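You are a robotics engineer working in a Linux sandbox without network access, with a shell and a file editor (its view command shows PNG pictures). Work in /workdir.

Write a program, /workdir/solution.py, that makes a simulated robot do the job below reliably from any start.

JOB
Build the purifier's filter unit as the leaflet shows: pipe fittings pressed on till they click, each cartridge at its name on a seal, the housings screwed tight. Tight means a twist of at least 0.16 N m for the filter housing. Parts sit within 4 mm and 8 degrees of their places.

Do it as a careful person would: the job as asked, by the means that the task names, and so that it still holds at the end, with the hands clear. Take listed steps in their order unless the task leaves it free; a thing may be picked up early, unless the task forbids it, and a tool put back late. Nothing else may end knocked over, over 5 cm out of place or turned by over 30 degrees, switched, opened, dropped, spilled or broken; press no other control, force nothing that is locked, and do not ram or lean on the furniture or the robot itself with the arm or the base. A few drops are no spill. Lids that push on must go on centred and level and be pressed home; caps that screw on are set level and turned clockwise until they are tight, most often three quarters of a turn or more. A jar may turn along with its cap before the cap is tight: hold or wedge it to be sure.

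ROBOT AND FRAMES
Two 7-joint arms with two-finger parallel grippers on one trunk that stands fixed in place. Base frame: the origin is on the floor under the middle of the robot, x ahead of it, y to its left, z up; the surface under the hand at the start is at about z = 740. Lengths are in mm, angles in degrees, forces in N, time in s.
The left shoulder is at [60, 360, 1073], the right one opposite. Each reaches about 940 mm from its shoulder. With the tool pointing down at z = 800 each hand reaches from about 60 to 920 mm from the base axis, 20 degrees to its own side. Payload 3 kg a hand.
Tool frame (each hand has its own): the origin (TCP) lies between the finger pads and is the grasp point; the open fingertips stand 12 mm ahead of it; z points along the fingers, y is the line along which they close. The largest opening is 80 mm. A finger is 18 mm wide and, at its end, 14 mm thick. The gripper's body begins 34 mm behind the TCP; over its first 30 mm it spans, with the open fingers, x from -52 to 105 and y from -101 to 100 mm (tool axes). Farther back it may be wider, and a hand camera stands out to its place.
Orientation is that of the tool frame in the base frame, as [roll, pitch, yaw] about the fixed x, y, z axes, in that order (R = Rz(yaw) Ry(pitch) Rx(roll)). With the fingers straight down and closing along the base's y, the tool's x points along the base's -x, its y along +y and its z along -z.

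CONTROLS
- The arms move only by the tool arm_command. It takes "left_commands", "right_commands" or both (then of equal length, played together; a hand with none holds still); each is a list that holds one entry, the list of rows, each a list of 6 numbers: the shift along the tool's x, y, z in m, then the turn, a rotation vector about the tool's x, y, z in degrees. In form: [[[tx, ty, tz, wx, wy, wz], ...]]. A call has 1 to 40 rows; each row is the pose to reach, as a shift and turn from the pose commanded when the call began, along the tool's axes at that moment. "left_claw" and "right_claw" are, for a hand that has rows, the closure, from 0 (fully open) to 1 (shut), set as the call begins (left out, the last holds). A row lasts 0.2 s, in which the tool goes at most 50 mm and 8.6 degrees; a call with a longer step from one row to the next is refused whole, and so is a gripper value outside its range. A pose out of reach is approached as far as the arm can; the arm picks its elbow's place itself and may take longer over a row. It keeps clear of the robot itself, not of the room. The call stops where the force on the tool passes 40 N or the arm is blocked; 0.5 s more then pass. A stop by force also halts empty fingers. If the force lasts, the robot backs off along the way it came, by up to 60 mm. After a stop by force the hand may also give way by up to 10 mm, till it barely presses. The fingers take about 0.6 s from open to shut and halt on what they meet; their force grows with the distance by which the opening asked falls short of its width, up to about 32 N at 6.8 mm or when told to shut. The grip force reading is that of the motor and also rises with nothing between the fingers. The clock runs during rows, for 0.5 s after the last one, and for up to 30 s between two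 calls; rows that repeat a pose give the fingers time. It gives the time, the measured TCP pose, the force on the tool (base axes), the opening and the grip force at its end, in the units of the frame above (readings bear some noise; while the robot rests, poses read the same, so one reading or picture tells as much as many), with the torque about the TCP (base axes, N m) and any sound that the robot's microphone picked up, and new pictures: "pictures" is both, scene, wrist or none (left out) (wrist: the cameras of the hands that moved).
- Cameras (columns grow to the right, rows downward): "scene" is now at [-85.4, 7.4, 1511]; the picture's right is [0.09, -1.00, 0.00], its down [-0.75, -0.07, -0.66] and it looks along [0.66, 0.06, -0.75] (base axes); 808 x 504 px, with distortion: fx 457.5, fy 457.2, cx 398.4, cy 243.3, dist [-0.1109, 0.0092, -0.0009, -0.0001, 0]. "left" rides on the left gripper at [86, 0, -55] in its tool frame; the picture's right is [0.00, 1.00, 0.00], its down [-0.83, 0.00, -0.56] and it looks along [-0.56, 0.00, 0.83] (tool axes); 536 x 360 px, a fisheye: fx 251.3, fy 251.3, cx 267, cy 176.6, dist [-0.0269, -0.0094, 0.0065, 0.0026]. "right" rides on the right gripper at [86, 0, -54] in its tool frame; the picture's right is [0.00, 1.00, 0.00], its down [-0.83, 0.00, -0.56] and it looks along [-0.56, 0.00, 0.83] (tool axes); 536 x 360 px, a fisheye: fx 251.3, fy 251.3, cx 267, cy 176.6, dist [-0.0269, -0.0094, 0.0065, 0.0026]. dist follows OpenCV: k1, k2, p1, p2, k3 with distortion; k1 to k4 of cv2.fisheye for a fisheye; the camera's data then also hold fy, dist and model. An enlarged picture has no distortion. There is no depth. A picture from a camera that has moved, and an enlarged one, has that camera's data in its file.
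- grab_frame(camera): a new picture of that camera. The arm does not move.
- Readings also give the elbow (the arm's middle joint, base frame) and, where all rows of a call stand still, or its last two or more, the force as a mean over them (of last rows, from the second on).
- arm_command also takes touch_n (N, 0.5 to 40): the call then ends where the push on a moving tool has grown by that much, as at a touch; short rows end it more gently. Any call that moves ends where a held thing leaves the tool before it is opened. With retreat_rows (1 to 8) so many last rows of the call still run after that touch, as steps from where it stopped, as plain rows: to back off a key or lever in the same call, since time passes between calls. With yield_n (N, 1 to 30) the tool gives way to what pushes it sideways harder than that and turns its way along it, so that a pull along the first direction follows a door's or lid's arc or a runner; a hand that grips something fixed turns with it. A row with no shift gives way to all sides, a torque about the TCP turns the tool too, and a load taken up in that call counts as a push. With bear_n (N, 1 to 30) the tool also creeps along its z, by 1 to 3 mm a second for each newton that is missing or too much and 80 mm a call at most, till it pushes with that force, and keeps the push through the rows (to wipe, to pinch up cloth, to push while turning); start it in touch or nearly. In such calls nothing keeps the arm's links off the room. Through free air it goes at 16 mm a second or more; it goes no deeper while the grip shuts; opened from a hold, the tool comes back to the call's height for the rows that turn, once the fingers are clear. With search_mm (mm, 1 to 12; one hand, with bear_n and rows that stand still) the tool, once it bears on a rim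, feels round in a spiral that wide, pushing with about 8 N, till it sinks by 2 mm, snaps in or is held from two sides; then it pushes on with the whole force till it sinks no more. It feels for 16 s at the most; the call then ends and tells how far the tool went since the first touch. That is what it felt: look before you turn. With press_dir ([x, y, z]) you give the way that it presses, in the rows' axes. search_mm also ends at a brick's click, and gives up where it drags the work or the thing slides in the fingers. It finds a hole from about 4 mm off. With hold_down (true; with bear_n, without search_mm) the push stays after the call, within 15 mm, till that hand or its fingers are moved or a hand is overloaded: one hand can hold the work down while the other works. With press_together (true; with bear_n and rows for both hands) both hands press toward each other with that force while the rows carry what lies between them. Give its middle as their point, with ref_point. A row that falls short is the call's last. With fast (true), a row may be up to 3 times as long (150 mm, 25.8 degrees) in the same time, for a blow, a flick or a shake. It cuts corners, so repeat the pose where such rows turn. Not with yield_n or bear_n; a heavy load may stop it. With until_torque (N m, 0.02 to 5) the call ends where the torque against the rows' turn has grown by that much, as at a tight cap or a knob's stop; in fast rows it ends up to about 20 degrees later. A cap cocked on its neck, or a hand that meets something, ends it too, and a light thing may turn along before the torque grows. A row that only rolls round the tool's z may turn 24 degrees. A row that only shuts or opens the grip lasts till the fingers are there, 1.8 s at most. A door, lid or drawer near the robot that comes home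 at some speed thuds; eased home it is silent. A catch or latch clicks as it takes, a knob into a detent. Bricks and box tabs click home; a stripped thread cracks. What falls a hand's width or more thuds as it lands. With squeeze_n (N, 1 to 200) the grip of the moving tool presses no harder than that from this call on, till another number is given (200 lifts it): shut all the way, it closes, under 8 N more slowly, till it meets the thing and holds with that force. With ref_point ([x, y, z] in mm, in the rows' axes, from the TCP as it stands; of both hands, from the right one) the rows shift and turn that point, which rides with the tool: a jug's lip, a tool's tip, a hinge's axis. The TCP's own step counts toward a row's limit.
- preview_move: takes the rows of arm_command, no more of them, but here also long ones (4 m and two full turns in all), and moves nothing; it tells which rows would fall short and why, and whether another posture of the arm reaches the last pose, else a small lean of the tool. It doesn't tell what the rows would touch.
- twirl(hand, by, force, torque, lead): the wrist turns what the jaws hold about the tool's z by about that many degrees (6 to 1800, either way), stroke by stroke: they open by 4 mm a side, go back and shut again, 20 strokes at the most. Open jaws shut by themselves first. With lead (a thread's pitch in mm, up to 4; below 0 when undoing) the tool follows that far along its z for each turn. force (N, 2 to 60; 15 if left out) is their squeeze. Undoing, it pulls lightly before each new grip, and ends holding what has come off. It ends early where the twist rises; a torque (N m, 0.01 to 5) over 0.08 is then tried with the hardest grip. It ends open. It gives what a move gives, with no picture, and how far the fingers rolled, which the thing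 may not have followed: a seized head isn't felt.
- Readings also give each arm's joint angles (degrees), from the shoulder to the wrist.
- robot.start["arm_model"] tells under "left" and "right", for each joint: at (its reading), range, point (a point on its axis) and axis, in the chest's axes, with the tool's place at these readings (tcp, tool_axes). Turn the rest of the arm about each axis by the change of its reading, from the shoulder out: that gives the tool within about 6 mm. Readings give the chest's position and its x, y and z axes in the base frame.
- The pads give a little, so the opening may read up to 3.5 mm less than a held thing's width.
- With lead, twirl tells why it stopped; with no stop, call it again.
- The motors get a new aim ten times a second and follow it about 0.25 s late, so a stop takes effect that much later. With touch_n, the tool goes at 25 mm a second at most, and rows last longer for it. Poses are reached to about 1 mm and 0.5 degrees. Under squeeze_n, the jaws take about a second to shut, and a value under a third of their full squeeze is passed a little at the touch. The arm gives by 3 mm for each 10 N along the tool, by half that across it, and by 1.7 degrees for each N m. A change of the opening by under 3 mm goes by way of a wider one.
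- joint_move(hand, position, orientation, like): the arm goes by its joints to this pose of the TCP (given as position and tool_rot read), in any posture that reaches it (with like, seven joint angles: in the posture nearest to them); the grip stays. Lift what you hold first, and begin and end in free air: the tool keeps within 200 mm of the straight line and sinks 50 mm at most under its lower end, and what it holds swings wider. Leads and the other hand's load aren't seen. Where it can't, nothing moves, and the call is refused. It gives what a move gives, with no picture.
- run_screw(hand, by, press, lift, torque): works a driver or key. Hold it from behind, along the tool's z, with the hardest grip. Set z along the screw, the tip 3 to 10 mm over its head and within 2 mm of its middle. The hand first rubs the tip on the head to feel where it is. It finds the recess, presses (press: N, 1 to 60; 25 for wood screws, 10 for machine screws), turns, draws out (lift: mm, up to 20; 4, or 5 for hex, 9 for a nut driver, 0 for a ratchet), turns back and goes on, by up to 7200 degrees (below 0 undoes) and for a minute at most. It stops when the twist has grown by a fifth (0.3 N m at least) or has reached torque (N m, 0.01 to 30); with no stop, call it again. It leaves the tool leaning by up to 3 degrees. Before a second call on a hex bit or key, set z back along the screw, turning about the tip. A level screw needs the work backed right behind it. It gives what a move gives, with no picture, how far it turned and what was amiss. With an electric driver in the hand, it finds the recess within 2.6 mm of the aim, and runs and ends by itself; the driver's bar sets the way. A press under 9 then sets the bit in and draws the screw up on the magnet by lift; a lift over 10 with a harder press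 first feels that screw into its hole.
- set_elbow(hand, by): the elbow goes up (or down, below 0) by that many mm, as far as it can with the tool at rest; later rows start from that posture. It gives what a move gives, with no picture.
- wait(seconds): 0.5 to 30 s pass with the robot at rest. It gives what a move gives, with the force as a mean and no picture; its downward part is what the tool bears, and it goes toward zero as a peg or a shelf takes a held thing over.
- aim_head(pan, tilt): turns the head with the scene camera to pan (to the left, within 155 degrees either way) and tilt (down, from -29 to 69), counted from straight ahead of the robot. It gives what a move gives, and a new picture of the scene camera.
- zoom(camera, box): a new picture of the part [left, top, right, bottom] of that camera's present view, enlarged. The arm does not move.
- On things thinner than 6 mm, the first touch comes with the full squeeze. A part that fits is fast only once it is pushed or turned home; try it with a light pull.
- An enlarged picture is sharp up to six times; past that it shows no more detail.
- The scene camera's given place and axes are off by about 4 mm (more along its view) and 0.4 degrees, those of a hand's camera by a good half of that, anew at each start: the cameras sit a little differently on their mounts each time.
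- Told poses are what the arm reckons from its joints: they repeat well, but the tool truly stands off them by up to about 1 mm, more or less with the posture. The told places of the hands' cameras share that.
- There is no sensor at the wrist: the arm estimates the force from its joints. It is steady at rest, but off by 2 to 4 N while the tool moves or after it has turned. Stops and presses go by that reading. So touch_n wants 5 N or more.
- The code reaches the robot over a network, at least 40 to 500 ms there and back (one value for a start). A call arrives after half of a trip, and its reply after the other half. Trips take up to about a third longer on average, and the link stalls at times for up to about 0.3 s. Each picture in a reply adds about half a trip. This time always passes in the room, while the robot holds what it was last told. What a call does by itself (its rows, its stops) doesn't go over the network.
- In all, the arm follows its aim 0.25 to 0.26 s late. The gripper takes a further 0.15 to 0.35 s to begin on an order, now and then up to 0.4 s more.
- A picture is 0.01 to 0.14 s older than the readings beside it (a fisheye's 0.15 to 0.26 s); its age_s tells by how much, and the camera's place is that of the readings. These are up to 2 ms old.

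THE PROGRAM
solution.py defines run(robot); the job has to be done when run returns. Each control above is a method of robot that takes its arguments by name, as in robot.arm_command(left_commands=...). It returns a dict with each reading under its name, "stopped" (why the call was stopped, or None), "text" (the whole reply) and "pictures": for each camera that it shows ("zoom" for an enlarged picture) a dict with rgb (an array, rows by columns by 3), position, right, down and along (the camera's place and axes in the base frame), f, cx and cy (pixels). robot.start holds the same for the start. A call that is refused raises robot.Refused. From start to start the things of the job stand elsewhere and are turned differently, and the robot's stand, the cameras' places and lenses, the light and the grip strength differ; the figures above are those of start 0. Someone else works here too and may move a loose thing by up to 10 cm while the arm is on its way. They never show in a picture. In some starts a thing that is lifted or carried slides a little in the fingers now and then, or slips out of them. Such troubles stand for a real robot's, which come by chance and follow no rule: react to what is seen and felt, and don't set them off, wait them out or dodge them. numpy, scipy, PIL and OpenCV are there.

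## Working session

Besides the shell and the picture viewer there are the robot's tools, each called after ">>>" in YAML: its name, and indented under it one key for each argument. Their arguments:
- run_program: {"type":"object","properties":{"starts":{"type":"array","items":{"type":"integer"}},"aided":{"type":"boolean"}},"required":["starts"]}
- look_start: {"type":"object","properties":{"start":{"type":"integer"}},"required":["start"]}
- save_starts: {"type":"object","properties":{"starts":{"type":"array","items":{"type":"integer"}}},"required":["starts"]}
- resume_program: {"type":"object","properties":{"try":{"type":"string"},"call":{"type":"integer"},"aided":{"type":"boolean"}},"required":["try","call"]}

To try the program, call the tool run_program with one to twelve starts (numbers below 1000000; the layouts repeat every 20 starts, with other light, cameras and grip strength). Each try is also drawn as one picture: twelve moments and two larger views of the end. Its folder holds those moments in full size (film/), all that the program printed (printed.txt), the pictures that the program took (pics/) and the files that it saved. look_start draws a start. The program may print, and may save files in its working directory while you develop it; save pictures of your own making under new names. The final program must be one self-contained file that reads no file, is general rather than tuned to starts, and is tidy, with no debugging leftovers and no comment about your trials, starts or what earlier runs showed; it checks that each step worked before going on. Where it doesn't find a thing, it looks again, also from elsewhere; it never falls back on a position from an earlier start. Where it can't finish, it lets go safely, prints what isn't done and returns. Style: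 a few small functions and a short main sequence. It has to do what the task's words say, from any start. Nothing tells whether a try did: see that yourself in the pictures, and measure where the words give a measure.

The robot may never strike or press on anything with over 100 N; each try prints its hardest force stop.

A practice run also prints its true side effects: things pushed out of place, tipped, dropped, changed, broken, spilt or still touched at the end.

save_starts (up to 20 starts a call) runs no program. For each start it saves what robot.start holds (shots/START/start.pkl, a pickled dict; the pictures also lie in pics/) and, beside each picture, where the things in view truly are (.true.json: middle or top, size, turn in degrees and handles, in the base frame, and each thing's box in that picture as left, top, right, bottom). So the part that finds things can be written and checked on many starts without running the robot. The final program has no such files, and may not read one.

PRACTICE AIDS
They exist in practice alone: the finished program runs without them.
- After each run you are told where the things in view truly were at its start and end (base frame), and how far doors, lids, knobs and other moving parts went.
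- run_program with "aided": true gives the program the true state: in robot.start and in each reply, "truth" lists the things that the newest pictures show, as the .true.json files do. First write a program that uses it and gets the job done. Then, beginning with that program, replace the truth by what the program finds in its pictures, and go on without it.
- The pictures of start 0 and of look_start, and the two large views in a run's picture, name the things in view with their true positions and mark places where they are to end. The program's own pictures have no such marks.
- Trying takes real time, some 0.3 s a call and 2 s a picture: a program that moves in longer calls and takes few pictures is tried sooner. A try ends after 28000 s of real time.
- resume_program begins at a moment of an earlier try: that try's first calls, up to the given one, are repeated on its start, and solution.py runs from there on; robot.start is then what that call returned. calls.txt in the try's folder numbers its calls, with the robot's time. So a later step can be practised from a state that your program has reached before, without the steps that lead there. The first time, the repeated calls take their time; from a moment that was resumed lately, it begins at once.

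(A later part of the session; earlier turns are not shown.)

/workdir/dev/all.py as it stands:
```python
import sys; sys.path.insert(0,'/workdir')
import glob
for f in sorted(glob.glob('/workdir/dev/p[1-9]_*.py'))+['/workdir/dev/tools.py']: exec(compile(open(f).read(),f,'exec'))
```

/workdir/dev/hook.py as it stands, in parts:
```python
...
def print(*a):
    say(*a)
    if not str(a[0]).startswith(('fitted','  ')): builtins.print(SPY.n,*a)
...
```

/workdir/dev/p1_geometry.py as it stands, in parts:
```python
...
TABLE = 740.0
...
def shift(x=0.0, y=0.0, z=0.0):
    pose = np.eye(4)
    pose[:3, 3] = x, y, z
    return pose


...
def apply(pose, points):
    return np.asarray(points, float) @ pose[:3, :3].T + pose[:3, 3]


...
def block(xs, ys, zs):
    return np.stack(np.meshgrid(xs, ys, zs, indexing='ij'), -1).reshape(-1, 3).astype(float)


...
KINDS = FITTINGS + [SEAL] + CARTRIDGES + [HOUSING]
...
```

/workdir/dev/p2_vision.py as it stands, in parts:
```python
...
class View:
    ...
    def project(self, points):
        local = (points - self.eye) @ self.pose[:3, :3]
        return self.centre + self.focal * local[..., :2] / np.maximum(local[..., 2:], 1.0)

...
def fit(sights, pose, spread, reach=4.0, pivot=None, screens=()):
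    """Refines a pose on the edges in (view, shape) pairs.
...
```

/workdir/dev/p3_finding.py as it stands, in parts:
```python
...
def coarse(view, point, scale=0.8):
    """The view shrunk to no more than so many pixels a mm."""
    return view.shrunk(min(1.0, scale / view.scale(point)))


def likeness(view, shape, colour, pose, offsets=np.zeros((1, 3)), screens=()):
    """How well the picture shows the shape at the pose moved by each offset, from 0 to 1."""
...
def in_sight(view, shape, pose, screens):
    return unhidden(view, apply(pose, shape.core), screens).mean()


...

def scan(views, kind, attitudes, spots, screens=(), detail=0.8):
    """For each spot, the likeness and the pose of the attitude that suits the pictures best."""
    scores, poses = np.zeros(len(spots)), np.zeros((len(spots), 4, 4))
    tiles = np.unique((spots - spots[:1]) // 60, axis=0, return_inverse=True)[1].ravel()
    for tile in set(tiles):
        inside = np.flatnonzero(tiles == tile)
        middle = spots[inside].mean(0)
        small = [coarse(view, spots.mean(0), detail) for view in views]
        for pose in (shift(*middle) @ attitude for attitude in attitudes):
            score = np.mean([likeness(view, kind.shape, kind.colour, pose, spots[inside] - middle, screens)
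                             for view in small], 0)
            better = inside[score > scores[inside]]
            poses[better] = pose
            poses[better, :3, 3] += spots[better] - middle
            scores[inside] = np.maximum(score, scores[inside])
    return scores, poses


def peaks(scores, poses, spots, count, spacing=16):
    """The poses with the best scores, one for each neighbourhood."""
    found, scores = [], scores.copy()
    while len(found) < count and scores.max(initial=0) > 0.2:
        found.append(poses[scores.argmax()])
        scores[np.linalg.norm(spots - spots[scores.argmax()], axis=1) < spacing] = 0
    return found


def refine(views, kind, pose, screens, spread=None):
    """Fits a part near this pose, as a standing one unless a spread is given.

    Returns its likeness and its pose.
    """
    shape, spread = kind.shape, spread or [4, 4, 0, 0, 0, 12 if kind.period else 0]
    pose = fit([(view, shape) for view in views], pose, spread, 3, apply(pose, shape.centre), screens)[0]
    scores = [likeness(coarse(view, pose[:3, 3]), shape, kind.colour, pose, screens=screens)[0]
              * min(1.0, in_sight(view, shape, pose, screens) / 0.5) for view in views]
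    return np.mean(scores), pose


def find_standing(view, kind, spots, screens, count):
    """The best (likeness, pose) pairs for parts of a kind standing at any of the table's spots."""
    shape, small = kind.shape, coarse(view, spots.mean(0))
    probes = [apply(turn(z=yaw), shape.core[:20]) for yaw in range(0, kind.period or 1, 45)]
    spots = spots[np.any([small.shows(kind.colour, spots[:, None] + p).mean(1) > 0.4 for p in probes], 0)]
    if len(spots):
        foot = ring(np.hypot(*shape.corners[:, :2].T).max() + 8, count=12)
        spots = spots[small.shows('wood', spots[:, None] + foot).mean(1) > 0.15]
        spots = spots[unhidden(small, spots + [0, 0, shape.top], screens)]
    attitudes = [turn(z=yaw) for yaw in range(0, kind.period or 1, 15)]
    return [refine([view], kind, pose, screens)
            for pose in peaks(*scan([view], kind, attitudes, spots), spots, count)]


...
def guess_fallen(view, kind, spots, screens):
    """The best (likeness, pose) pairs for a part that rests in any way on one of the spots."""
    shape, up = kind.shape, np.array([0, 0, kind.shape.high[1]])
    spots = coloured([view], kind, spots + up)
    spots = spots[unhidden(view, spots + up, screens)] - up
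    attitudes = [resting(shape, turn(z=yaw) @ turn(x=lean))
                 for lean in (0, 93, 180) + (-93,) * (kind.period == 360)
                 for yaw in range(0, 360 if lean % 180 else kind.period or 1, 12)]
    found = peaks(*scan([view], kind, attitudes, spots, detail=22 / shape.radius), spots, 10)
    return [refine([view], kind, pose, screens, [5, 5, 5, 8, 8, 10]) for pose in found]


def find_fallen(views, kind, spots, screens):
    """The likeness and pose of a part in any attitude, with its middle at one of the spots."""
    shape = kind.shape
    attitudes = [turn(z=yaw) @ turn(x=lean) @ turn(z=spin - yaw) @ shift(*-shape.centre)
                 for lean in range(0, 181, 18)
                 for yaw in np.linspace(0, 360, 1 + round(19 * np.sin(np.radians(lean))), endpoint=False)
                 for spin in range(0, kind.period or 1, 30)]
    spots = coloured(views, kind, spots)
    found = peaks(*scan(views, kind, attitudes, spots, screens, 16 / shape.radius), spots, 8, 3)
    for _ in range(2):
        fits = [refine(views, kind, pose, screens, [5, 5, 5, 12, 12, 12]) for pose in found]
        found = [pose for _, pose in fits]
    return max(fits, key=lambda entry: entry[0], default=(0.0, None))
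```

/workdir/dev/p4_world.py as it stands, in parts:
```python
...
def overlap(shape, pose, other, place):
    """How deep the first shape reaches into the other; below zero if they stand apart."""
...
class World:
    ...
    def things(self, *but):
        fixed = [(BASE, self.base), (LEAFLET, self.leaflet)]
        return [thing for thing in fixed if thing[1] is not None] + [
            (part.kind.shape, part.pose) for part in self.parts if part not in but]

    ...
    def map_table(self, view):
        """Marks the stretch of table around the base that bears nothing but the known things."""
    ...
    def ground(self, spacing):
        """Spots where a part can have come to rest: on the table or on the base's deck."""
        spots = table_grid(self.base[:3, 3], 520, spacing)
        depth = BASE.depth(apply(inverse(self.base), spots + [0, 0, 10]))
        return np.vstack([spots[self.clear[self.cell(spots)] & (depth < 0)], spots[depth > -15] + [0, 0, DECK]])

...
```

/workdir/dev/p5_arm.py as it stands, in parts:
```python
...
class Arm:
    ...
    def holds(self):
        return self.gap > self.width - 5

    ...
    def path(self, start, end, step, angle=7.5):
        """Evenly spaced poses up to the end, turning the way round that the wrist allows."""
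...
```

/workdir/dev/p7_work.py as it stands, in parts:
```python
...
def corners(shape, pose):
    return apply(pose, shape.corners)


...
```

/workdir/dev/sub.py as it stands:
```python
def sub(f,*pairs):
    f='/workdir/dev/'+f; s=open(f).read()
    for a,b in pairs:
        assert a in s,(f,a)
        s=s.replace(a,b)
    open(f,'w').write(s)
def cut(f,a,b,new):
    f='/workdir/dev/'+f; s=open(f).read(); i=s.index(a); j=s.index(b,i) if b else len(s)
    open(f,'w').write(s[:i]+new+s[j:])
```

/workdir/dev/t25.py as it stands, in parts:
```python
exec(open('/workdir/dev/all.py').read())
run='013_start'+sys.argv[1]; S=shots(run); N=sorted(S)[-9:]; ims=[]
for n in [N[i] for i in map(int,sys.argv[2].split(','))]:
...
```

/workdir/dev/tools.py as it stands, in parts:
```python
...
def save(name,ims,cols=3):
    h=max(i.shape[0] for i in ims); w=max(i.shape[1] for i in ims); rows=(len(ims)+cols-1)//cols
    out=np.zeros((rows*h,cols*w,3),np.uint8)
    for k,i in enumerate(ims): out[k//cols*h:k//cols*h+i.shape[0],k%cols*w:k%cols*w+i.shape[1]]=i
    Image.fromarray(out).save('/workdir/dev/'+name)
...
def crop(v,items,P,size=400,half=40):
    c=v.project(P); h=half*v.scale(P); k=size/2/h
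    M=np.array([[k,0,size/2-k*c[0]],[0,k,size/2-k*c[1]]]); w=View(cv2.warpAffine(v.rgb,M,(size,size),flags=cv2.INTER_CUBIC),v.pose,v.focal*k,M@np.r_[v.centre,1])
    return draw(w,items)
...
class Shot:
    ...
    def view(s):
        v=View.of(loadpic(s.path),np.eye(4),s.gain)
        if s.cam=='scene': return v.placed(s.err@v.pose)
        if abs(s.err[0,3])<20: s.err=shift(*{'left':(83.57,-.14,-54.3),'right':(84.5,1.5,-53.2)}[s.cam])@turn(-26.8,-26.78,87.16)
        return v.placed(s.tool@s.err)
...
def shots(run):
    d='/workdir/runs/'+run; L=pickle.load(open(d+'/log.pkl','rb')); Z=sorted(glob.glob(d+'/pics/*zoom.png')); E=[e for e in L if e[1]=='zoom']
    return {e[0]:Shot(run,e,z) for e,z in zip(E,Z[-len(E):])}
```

View /workdir/dev/a.png

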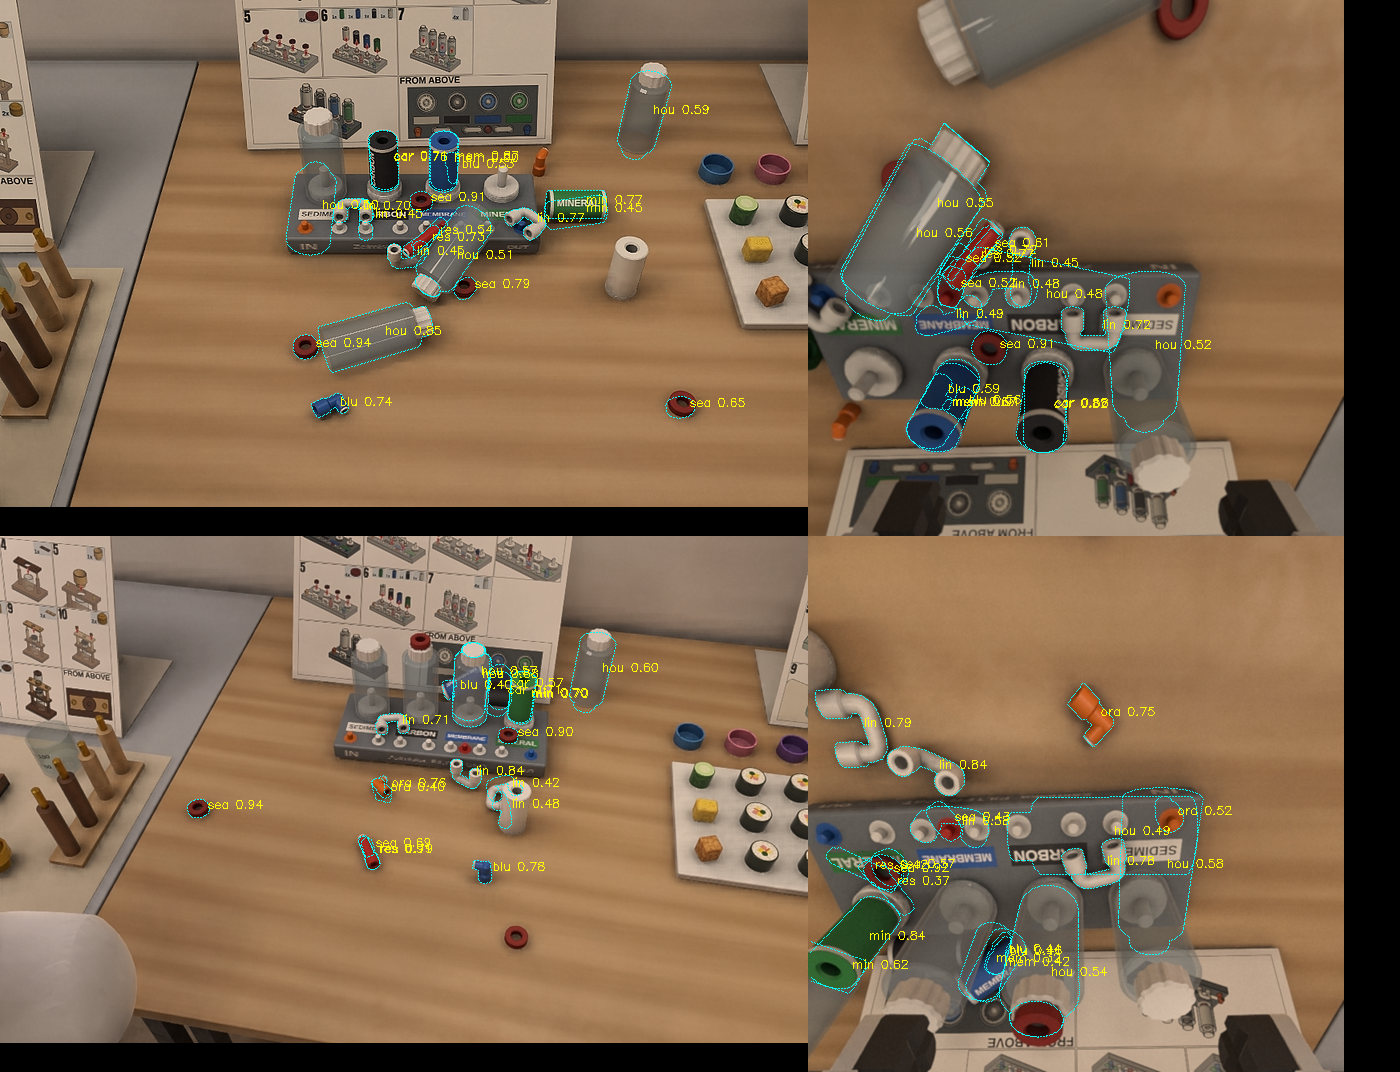

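```bash
cd /workdir/dev; cat > t26.py <<'E'
exec(open('/workdir/dev/all.py').read())
run='013_start'+sys.argv[1]; S=shots(run); N=sorted(S)[-9:]; ims=[]
s=S[N[-1]]; w=s.world; v=s.view; w.map_table(S[min(n for n in S if S[n].cam=="scene" and n>5)].view)
truth=[q for n in N for q in S[n].truth]
for kind in KINDS:
    miss=len(kind.seats)-sum(p.kind is kind for p in w.parts)
    if not miss or (len(sys.argv)>3 and kind.name[:3] not in sys.argv[3]): continue
    spots=w.ground(max(2.5,kind.shape.radius/12)); spots=spots[v.holds(v.project(spots))]
    F=sorted(guess_fallen(v,kind,spots,w.things()),key=lambda e:-e[0]); done=[]
    for sc,P in F:
        c=apply(P,kind.shape.centre)
        if any(np.linalg.norm(v.project(c)-v.project(d))<12 for d in done) or len(done)>miss: continue
        if max(overlap(kind.shape,P,p.kind.shape,p.pose) for p in w.parts)>5: continue
        done.append(c); t=time.time()
        V=sorted([(in_sight(S[n].view,kind.shape,P,w.things()+S[n].screens)-np.linalg.norm(S[n].view.eye-c)/1000,n) for n in N[:-1]])[::-1][:3]
        V=[S[n].view for q,n in V if q>0.3]
        if len(V)<2: print(kind.name,'too few views'); continue
        ray=(v.eye-c)/(v.eye-c)[2]; st=kind.shape.radius/8
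        sp=(c+np.outer(np.arange(TABLE+5,TABLE+140,st)-c[2],ray))[:,None]+block([-st,0,st],[-st,0,st],[0])
        s2,Q=find_fallen(V,kind,sp.reshape(-1,3),w.things())
        if Q is None: print(kind.name,'%.2f'%sc,'none'); continue
        c=apply(Q,kind.shape.centre); T=[q for q in truth if kind.name.split()[0] in q['name']]; q=min(T,key=lambda q:np.linalg.norm(c-q['centre']),default=None)
        print(len(ims),kind.name,'%.2f -> %.2f'%(sc,s2),len(V),'tilt %.0f low %.1f'%(np.degrees(np.arccos(Q[2,2])),corners(kind.shape,Q)[:,2].min()),'over %.1f'%max(overlap(kind.shape,Q,*th) for th in w.things()),q and ((c-q['centre']).round(1),q['tilt']),'%.0fs'%(time.time()-t),flush=True)
        im=crop(V[0],[(kind.shape,Q)],c,260,kind.shape.radius*1.3); cv2.putText(im,'%d %.2f'%(len(ims),s2),(5,20),0,.6,(255,255,0),2); ims.append(im)
save(sys.argv[2],ims,6)
E
python3 t26.py 40 a.png & python3 t26.py 47 b.png > o1.txt; wait; echo; cat o1.txt;  python3 -c "
from PIL import Image
a,b=Image.open('a.png'),Image.open('b.png'); c=Image.new('RGB',(1560,a.height+b.height)); c.paste(a,(0,0)); c.paste(b,(0,a.height)); c.save('a.png')"
```

```text
0 link pipe 0.77 -> 0.74 3 tilt 97 low 768.0 over -0.9 (array([-0.1, -0.1,  0.4]), 97) 55s
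1 link pipe 0.70 -> 0.66 3 tilt 97 low 769.1 over -2.0 (array([-1. ,  0.1,  1.3]), 97) 127s
2 link pipe 0.45 -> 0.46 3 tilt 161 low 731.2 over 12.1 (array([ 7.2,  4.2, -7.8]), 180) 109s
3 link pipe 0.45 -> 0.40 3 tilt 108 low 748.1 over 14.0 (array([-11.2, -10.3,  -5.5]), 97) 131s
4 blue elbow 0.74 -> 0.71 3 tilt 103 low 737.0 over -30.0 None 35s
Still running in the background as job /tmp/bash_jobs.1000/93c3099f1713 (pid 4674).
```

```bash
kill -- -$(cat /tmp/bash_jobs.1000/93c3099f1713/pid); cd /workdir/dev; cat o1.txt; cat all.py; cat > t27.py <<'E'
exec(open('/workdir/dev/all.py').read())
import cProfile,pstats
S=shots('013_start40'); s=S[256]; w=s.world; kind=KINDS[0]; P=w.base@shift(-74,-15,37)
V=[S[n].view for n in (256,265,258)]; sp=block(np.arange(-4,5,4),np.arange(-4,5,4),np.arange(-28,28,4))+P[:3,3]
cProfile.run('print(find_fallen(V,kind,sp,w.things())[0])','/tmp/p'); pstats.Stats('/tmp/p').sort_stats('cumtime').print_stats(14)
E
OMP_NUM_THREADS=1 timeout 300 python3 t27.py | cut -c1-150
```

```text
0 link pipe 0.77 -> 0.76 3 tilt 95 low 738.2 over -14.4 (array([ 1.2,  0.8, -1.1]), 97) 63s
1 link pipe 0.74 -> 0.78 3 tilt 1 low 738.9 over -30.0 (array([ 0.4,  0.3, -0.9]), 0) 33s
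2 link pipe 0.67 -> 0.75 3 tilt 5 low 766.0 over 2.6 (array([ 1. ,  0.7, -3.2]), 0) 87s
link pipe too few views
3 orange elbow 0.69 -> 0.71 3 tilt 91 low 737.6 over -30.0 None 38s
4 orange elbow 0.41 -> 0.57 3 tilt 158 low 755.3 over 12.5 None 40s
5 blue elbow 0.55 -> 0.76 3 tilt 73 low 739.9 over -30.0 None 62s
6 blue elbow 0.45 -> 0.37 3 tilt 90 low 756.0 over -30.0 None 76s
7 restrictor 0.79 -> 0.78 3 tilt 101 low 733.8 over -30.0 None 4s
8 restrictor 0.61 -> 0.53 2 tilt 136 low 769.5 over 5.7 None 7s
9 seal 0.92 -> 0.61 3 tilt 39 low 792.6 over 5.1 (array([ 1.7, -0.4, -1.3]), 42) 7s
10 seal 0.61 -> 0.53 3 tilt 114 low 733.3 over -30.0 (array([ 47.6, 207. ,   2.7]), 0) 4s
11 seal 0.50 -> 0.34 3 tilt 30 low 755.9 over 12.0 (array([-63.7,  -7.8, -39.2]), 42) 6s
12 sediment cartridge 0.91 -> 0.91 3 tilt 90 low 740.0 over -30.0 (array([-0.2,  0.4,  0. ]), 90) 5s
13 sediment cartridge 0.66 -> 0.35 3 tilt 110 low 741.2 over 14.0 (array([161.1, 232.8,  12.3]), 90) 10s
14 carbon cartridge 0.87 -> 0.83 3 tilt 95 low 733.0 over -30.0 (array([ 2.9, -0.1, -3.8]), 90) 4s
carbon cartridge too few views
15 membrane cartridge 0.70 -> 0.80 3 tilt 90 low 738.8 over -28.7 (array([ 1.7,  1.5, -0.2]), 90) 6s
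16 membrane cartridge 0.29 -> 0.38 3 tilt 81 low 736.0 over -25.3 (array([  6.3, -10.3,   2.2]), 90) 6s
17 mineral cartridge 0.81 -> 0.93 2 tilt 180 low 738.6 over -30.0 (array([ 0.4,  0.2, -1.3]), 0) 2s
18 mineral cartridge 0.29 -> 0.65 2 tilt 166 low 730.3 over -30.0 (array([ 2.3, -8.9, -6.7]), 0) 1s
19 housing 0.75 -> 0.48 3 tilt 76 low 730.3 over -30.0 (array([-2.3, -1.4,  4.3]), 90) 7s
20 housing 0.57 -> 0.48 3 tilt 119 low 721.9 over 13.9 (array([ 143.1, -111.2,   -0.7]), 90) 11s
21 housing 0.53 -> 0.60 3 tilt 104 low 743.5 over -30.0 (array([-5.5,  5.7, 12.6]), 90) 7s
import sys; sys.path.insert(0,'/workdir')
import glob
for f in sorted(glob.glob('/workdir/dev/p[1-9]_*.py'))+['/workdir/dev/tools.py']: exec(compile(open(f).read(),f,'exec'))
0.6625002952914076
Wed Dec 23 01:23:29 2026    /tmp/p

         7873578 function calls (7873525 primitive calls) in 15.312 seconds

   Ordered by: cumulative time
   List reduced from 235 to 14 due to restriction <14>

   ncalls  tottime  percall  cumtime  percall filename:lineno(function)
        1    0.000    0.000   15.311   15.311 {built-in method builtins.exec}
        1    0.000    0.000   15.311   15.311 <string>:1(<module>)
        1    0.005    0.005   15.311   15.311 /workdir/dev/p3_finding.py:148(find_fallen)
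     2388    0.360    0.000   13.535    0.006 /workdir/dev/p3_finding.py:18(likeness)
        1    0.038    0.038   12.886   12.886 /workdir/dev/p3_finding.py:70(scan)
     2628    0.670    0.000    9.475    0.004 /workdir/dev/p2_vision.py:127(outline)
     7692    0.196    0.000    9.120    0.001 /workdir/dev/p2_vision.py:104(unhidden)
    33012    4.004    0.000    8.007    0.000 /workdir/dev/p1_geometry.py:125(hides)
   388620    2.820    0.000    2.820    0.000 {method 'reduce' of 'numpy.ufunc' objects}
       16    0.001    0.000    2.367    0.148 /workdir/dev/p3_finding.py:97(refine)
       16    0.030    0.002    1.507    0.094 /workdir/dev/p2_vision.py:169(fit)
    28908    0.649    0.000    1.428    0.000 /workdir/dev/p2_vision.py:115(along_loop)
   135032    0.057    0.000    1.266    0.000 {method 'max' of 'numpy.ndarray' objects}
```

```bash
cd /workdir/dev; cat > /tmp/e.py <<'E'
import sys; sys.path.insert(0,'/workdir/dev')
from sub import *
cut('p3_finding.py','def scan','def peaks','''def scan(views, kind, attitudes, spots, screens=(), detail=0.8):
    """For each spot, the likeness and the pose of the attitude that suits the pictures best."""
    scores, poses = np.zeros(len(spots)), np.zeros((len(spots), 4, 4))
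    if len(spots):
        views = [coarse(view, spots.mean(0), detail) for view in views]
        tiles = np.unique((spots - spots.min(0)) // [60, 60, 200], axis=0, return_inverse=True)[1].ravel()
    for tile, attitude in product(set(tiles), attitudes) if len(spots) else ():
        inside = np.flatnonzero(tiles == tile)
        middle = spots[inside].mean(0)
        score = np.mean([likeness(view, kind.shape, kind.colour, shift(*middle) @ attitude,
                                  spots[inside] - middle, screens) for view in views], 0)
        better = inside[score > scores[inside]]
        scores[inside], poses[better] = np.maximum(score, scores[inside]), attitude
    poses[:, :3, 3] += spots
    return scores, poses


''')
cut('p3_finding.py','def refine','def find_standing','''def refine(views, kind, pose, screens, spread=None, reach=3.0):
    """Fits a part near this pose, as a standing one unless a spread is given.

    Returns its likeness and its pose.
    """
    shape, spread = kind.shape, spread or [4, 4, 0, 0, 0, 12 if kind.period else 0]
    pose = fit([(view, shape) for view in views], pose, spread, reach, apply(pose, shape.centre), screens)[0]
    scores = [likeness(coarse(view, pose[:3, 3]), shape, kind.colour, pose, screens=screens)[0]
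              * min(1.0, in_sight(view, shape, pose, screens) / 0.5) for view in views]
    return np.mean(scores), pose


''')
sub('p3_finding.py',('''    for _ in range(2):
        fits = [refine(views, kind, pose, screens, [5, 5, 5, 12, 12, 12]) for pose in found]
''','''    for reach in (shape.radius / 5, shape.radius / 8, 3):
        fits = [refine(views, kind, pose, screens, [6, 6, 6, 15, 15, 15], reach) for pose in found]
'''),("[5, 5, 5, 8, 8, 10]) for pose","[5, 5, 5, 8, 8, 10], 2 + shape.radius / 15) for pose"))
E
python3 /tmp/e.py; export OMP_NUM_THREADS=1 OPENBLAS_NUM_THREADS=1
timeout 500 python3 t26.py 40 a.png > o2.txt & timeout 500 python3 t26.py 47 b.png > o1.txt; wait; cat o2.txt; echo; cat o1.txt;  python3 -c "
from PIL import Image
a,b=Image.open('a.png'),Image.open('b.png'); c=Image.new('RGB',(1560,a.height+b.height)); c.paste(a,(0,0)); c.paste(b,(0,a.height)); c.save('a.png')"
```

```text
0 link pipe 0.77 -> 0.74 3 tilt 97 low 768.0 over -0.9 (array([-0.1, -0.1,  0.4]), 97) 23s
1 link pipe 0.70 -> 0.66 3 tilt 97 low 769.1 over -2.0 (array([-1. ,  0. ,  1.3]), 97) 22s
2 link pipe 0.47 -> 0.34 3 tilt 165 low 731.8 over 11.7 (array([ 9.8,  3.3, -8.4]), 180) 31s
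3 link pipe 0.44 -> 0.29 3 tilt 87 low 756.9 over 10.1 (array([-5. , -7.2, -6.1]), 97) 24s
4 blue elbow 0.74 -> 0.73 3 tilt 103 low 730.5 over -30.0 None 11s
5 blue elbow 0.53 -> 0.37 3 tilt 5 low 790.7 over 2.9 None 45s
6 restrictor 0.73 -> 0.74 3 tilt 87 low 771.6 over -4.6 None 6s
7 restrictor 0.48 -> 0.60 3 tilt 118 low 749.8 over 13.8 None 5s
8 seal 0.94 -> 0.76 3 tilt 124 low 731.8 over -30.0 (array([-2.4,  2.8,  0.7]), 0) 3s
9 seal 0.91 -> 0.89 3 tilt 175 low 765.5 over 1.5 (array([ 1.3,  0.1, -1.5]), 180) 6s
10 seal 0.79 -> 0.46 3 tilt 108 low 731.9 over -30.0 (array([-2.8, -3.4,  1.4]), 0) 4s
seal too few views
11 carbon cartridge 0.76 -> 0.83 2 tilt 178 low 779.2 over 4.0 (array([ 0.7, -0.2, -0.1]), 0) 4s
12 carbon cartridge 0.49 -> 0.33 2 tilt 180 low 737.5 over 13.0 (array([  0.6,  -0.3, -42.5]), 0) 4s
13 membrane cartridge 0.89 -> 0.91 2 tilt 175 low 779.0 over 4.0 (array([1.2, 0.8, 0.2]), 0) 5s
14 membrane cartridge 0.52 -> 0.48 2 tilt 0 low 755.8 over 11.1 (array([ -0.4,   0.2, -24. ]), 0) 4s
15 mineral cartridge 0.77 -> 0.71 3 tilt 91 low 739.0 over -14.3 (array([ 0.7,  0.3, -0.4]), 90) 4s
16 mineral cartridge 0.33 -> 0.62 3 tilt 89 low 740.9 over -8.2 (array([-0.7,  6.5,  1.3]), 90) 5s
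17 housing 0.84 -> 0.82 3 tilt 91 low 740.3 over -30.0 (array([-1.1,  0.2,  0.6]), 90) 5s
housing too few views
18 housing 0.57 -> 0.58 3 tilt 115 low 739.1 over -2.8 (array([-0.4,  0.6,  0.9]), 113) 7s
19 housing 0.39 -> 0.28 3 tilt 110 low 722.6 over 14.0 (array([-51.9, -24.4, -67.2]), 0) 7s

0 link pipe 0.77 -> 0.75 3 tilt 93 low 738.2 over -14.4 (array([ 1.1,  0.8, -1.1]), 97) 22s
1 link pipe 0.74 -> 0.78 3 tilt 1 low 738.9 over -30.0 (array([ 0.4,  0.3, -0.9]), 0) 8s
2 link pipe 0.67 -> 0.74 3 tilt 5 low 766.0 over 2.7 (array([ 1. ,  0.5, -3.2]), 0) 22s
link pipe too few views
3 orange elbow 0.69 -> 0.71 3 tilt 91 low 737.6 over -30.0 None 10s
4 orange elbow 0.41 -> 0.44 3 tilt 138 low 755.4 over 12.2 None 17s
5 blue elbow 0.55 -> 0.76 3 tilt 73 low 739.9 over -30.0 None 15s
6 blue elbow 0.45 -> 0.37 3 tilt 130 low 745.7 over -30.0 None 25s
7 restrictor 0.77 -> 0.82 3 tilt 97 low 737.4 over -30.0 None 3s
8 restrictor 0.61 -> 0.58 2 tilt 136 low 769.3 over 5.7 None 4s
9 seal 0.92 -> 0.61 3 tilt 141 low 792.6 over 5.2 (array([ 1.7, -0.4, -1.3]), 42) 4s
10 seal 0.61 -> 0.53 3 tilt 114 low 733.3 over -30.0 (array([ 47.7, 207. ,   2.6]), 0) 3s
11 seal 0.50 -> 0.36 3 tilt 24 low 758.0 over 9.9 (array([-63.2,  -7.9, -38.1]), 42) 3s
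12 sediment cartridge 0.91 -> 0.91 3 tilt 90 low 740.0 over -30.0 (array([-0.2,  0.4,  0.1]), 90) 3s
13 sediment cartridge 0.66 -> 0.62 3 tilt 91 low 763.0 over 4.7 (array([141. , 229.6,  23.8]), 90) 6s
14 carbon cartridge 0.87 -> 0.83 3 tilt 96 low 733.4 over -30.0 (array([ 2.7, -0.2, -3.3]), 90) 4s
carbon cartridge too few views
15 membrane cartridge 0.69 -> 0.79 3 tilt 90 low 739.1 over -30.0 (array([1.1, 1.1, 0.1]), 90) 4s
16 membrane cartridge 0.29 -> 0.70 3 tilt 90 low 738.7 over -28.0 (array([ 3. , -2.6, -0.2]), 90) 4s
17 mineral cartridge 0.80 -> 0.93 2 tilt 180 low 738.6 over -30.0 (array([ 0.4,  0.2, -1.3]), 0) 2s
18 mineral cartridge 0.29 -> 0.53 2 tilt 178 low 714.4 over -30.0 (array([  3.2,  -1.8, -25. ]), 0) 2s
19 housing 0.75 -> 0.76 3 tilt 91 low 740.2 over -30.0 (array([-0.2, -0.4,  0.7]), 90) 5s
20 housing 0.58 -> 0.51 3 tilt 113 low 729.9 over 13.9 (array([ 141.7, -114.9,    4. ]), 90) 7s
21 housing 0.53 -> 0.63 3 tilt 99 low 738.6 over -30.0 (array([-1.9,  6. ,  4.9]), 90) 6s
```

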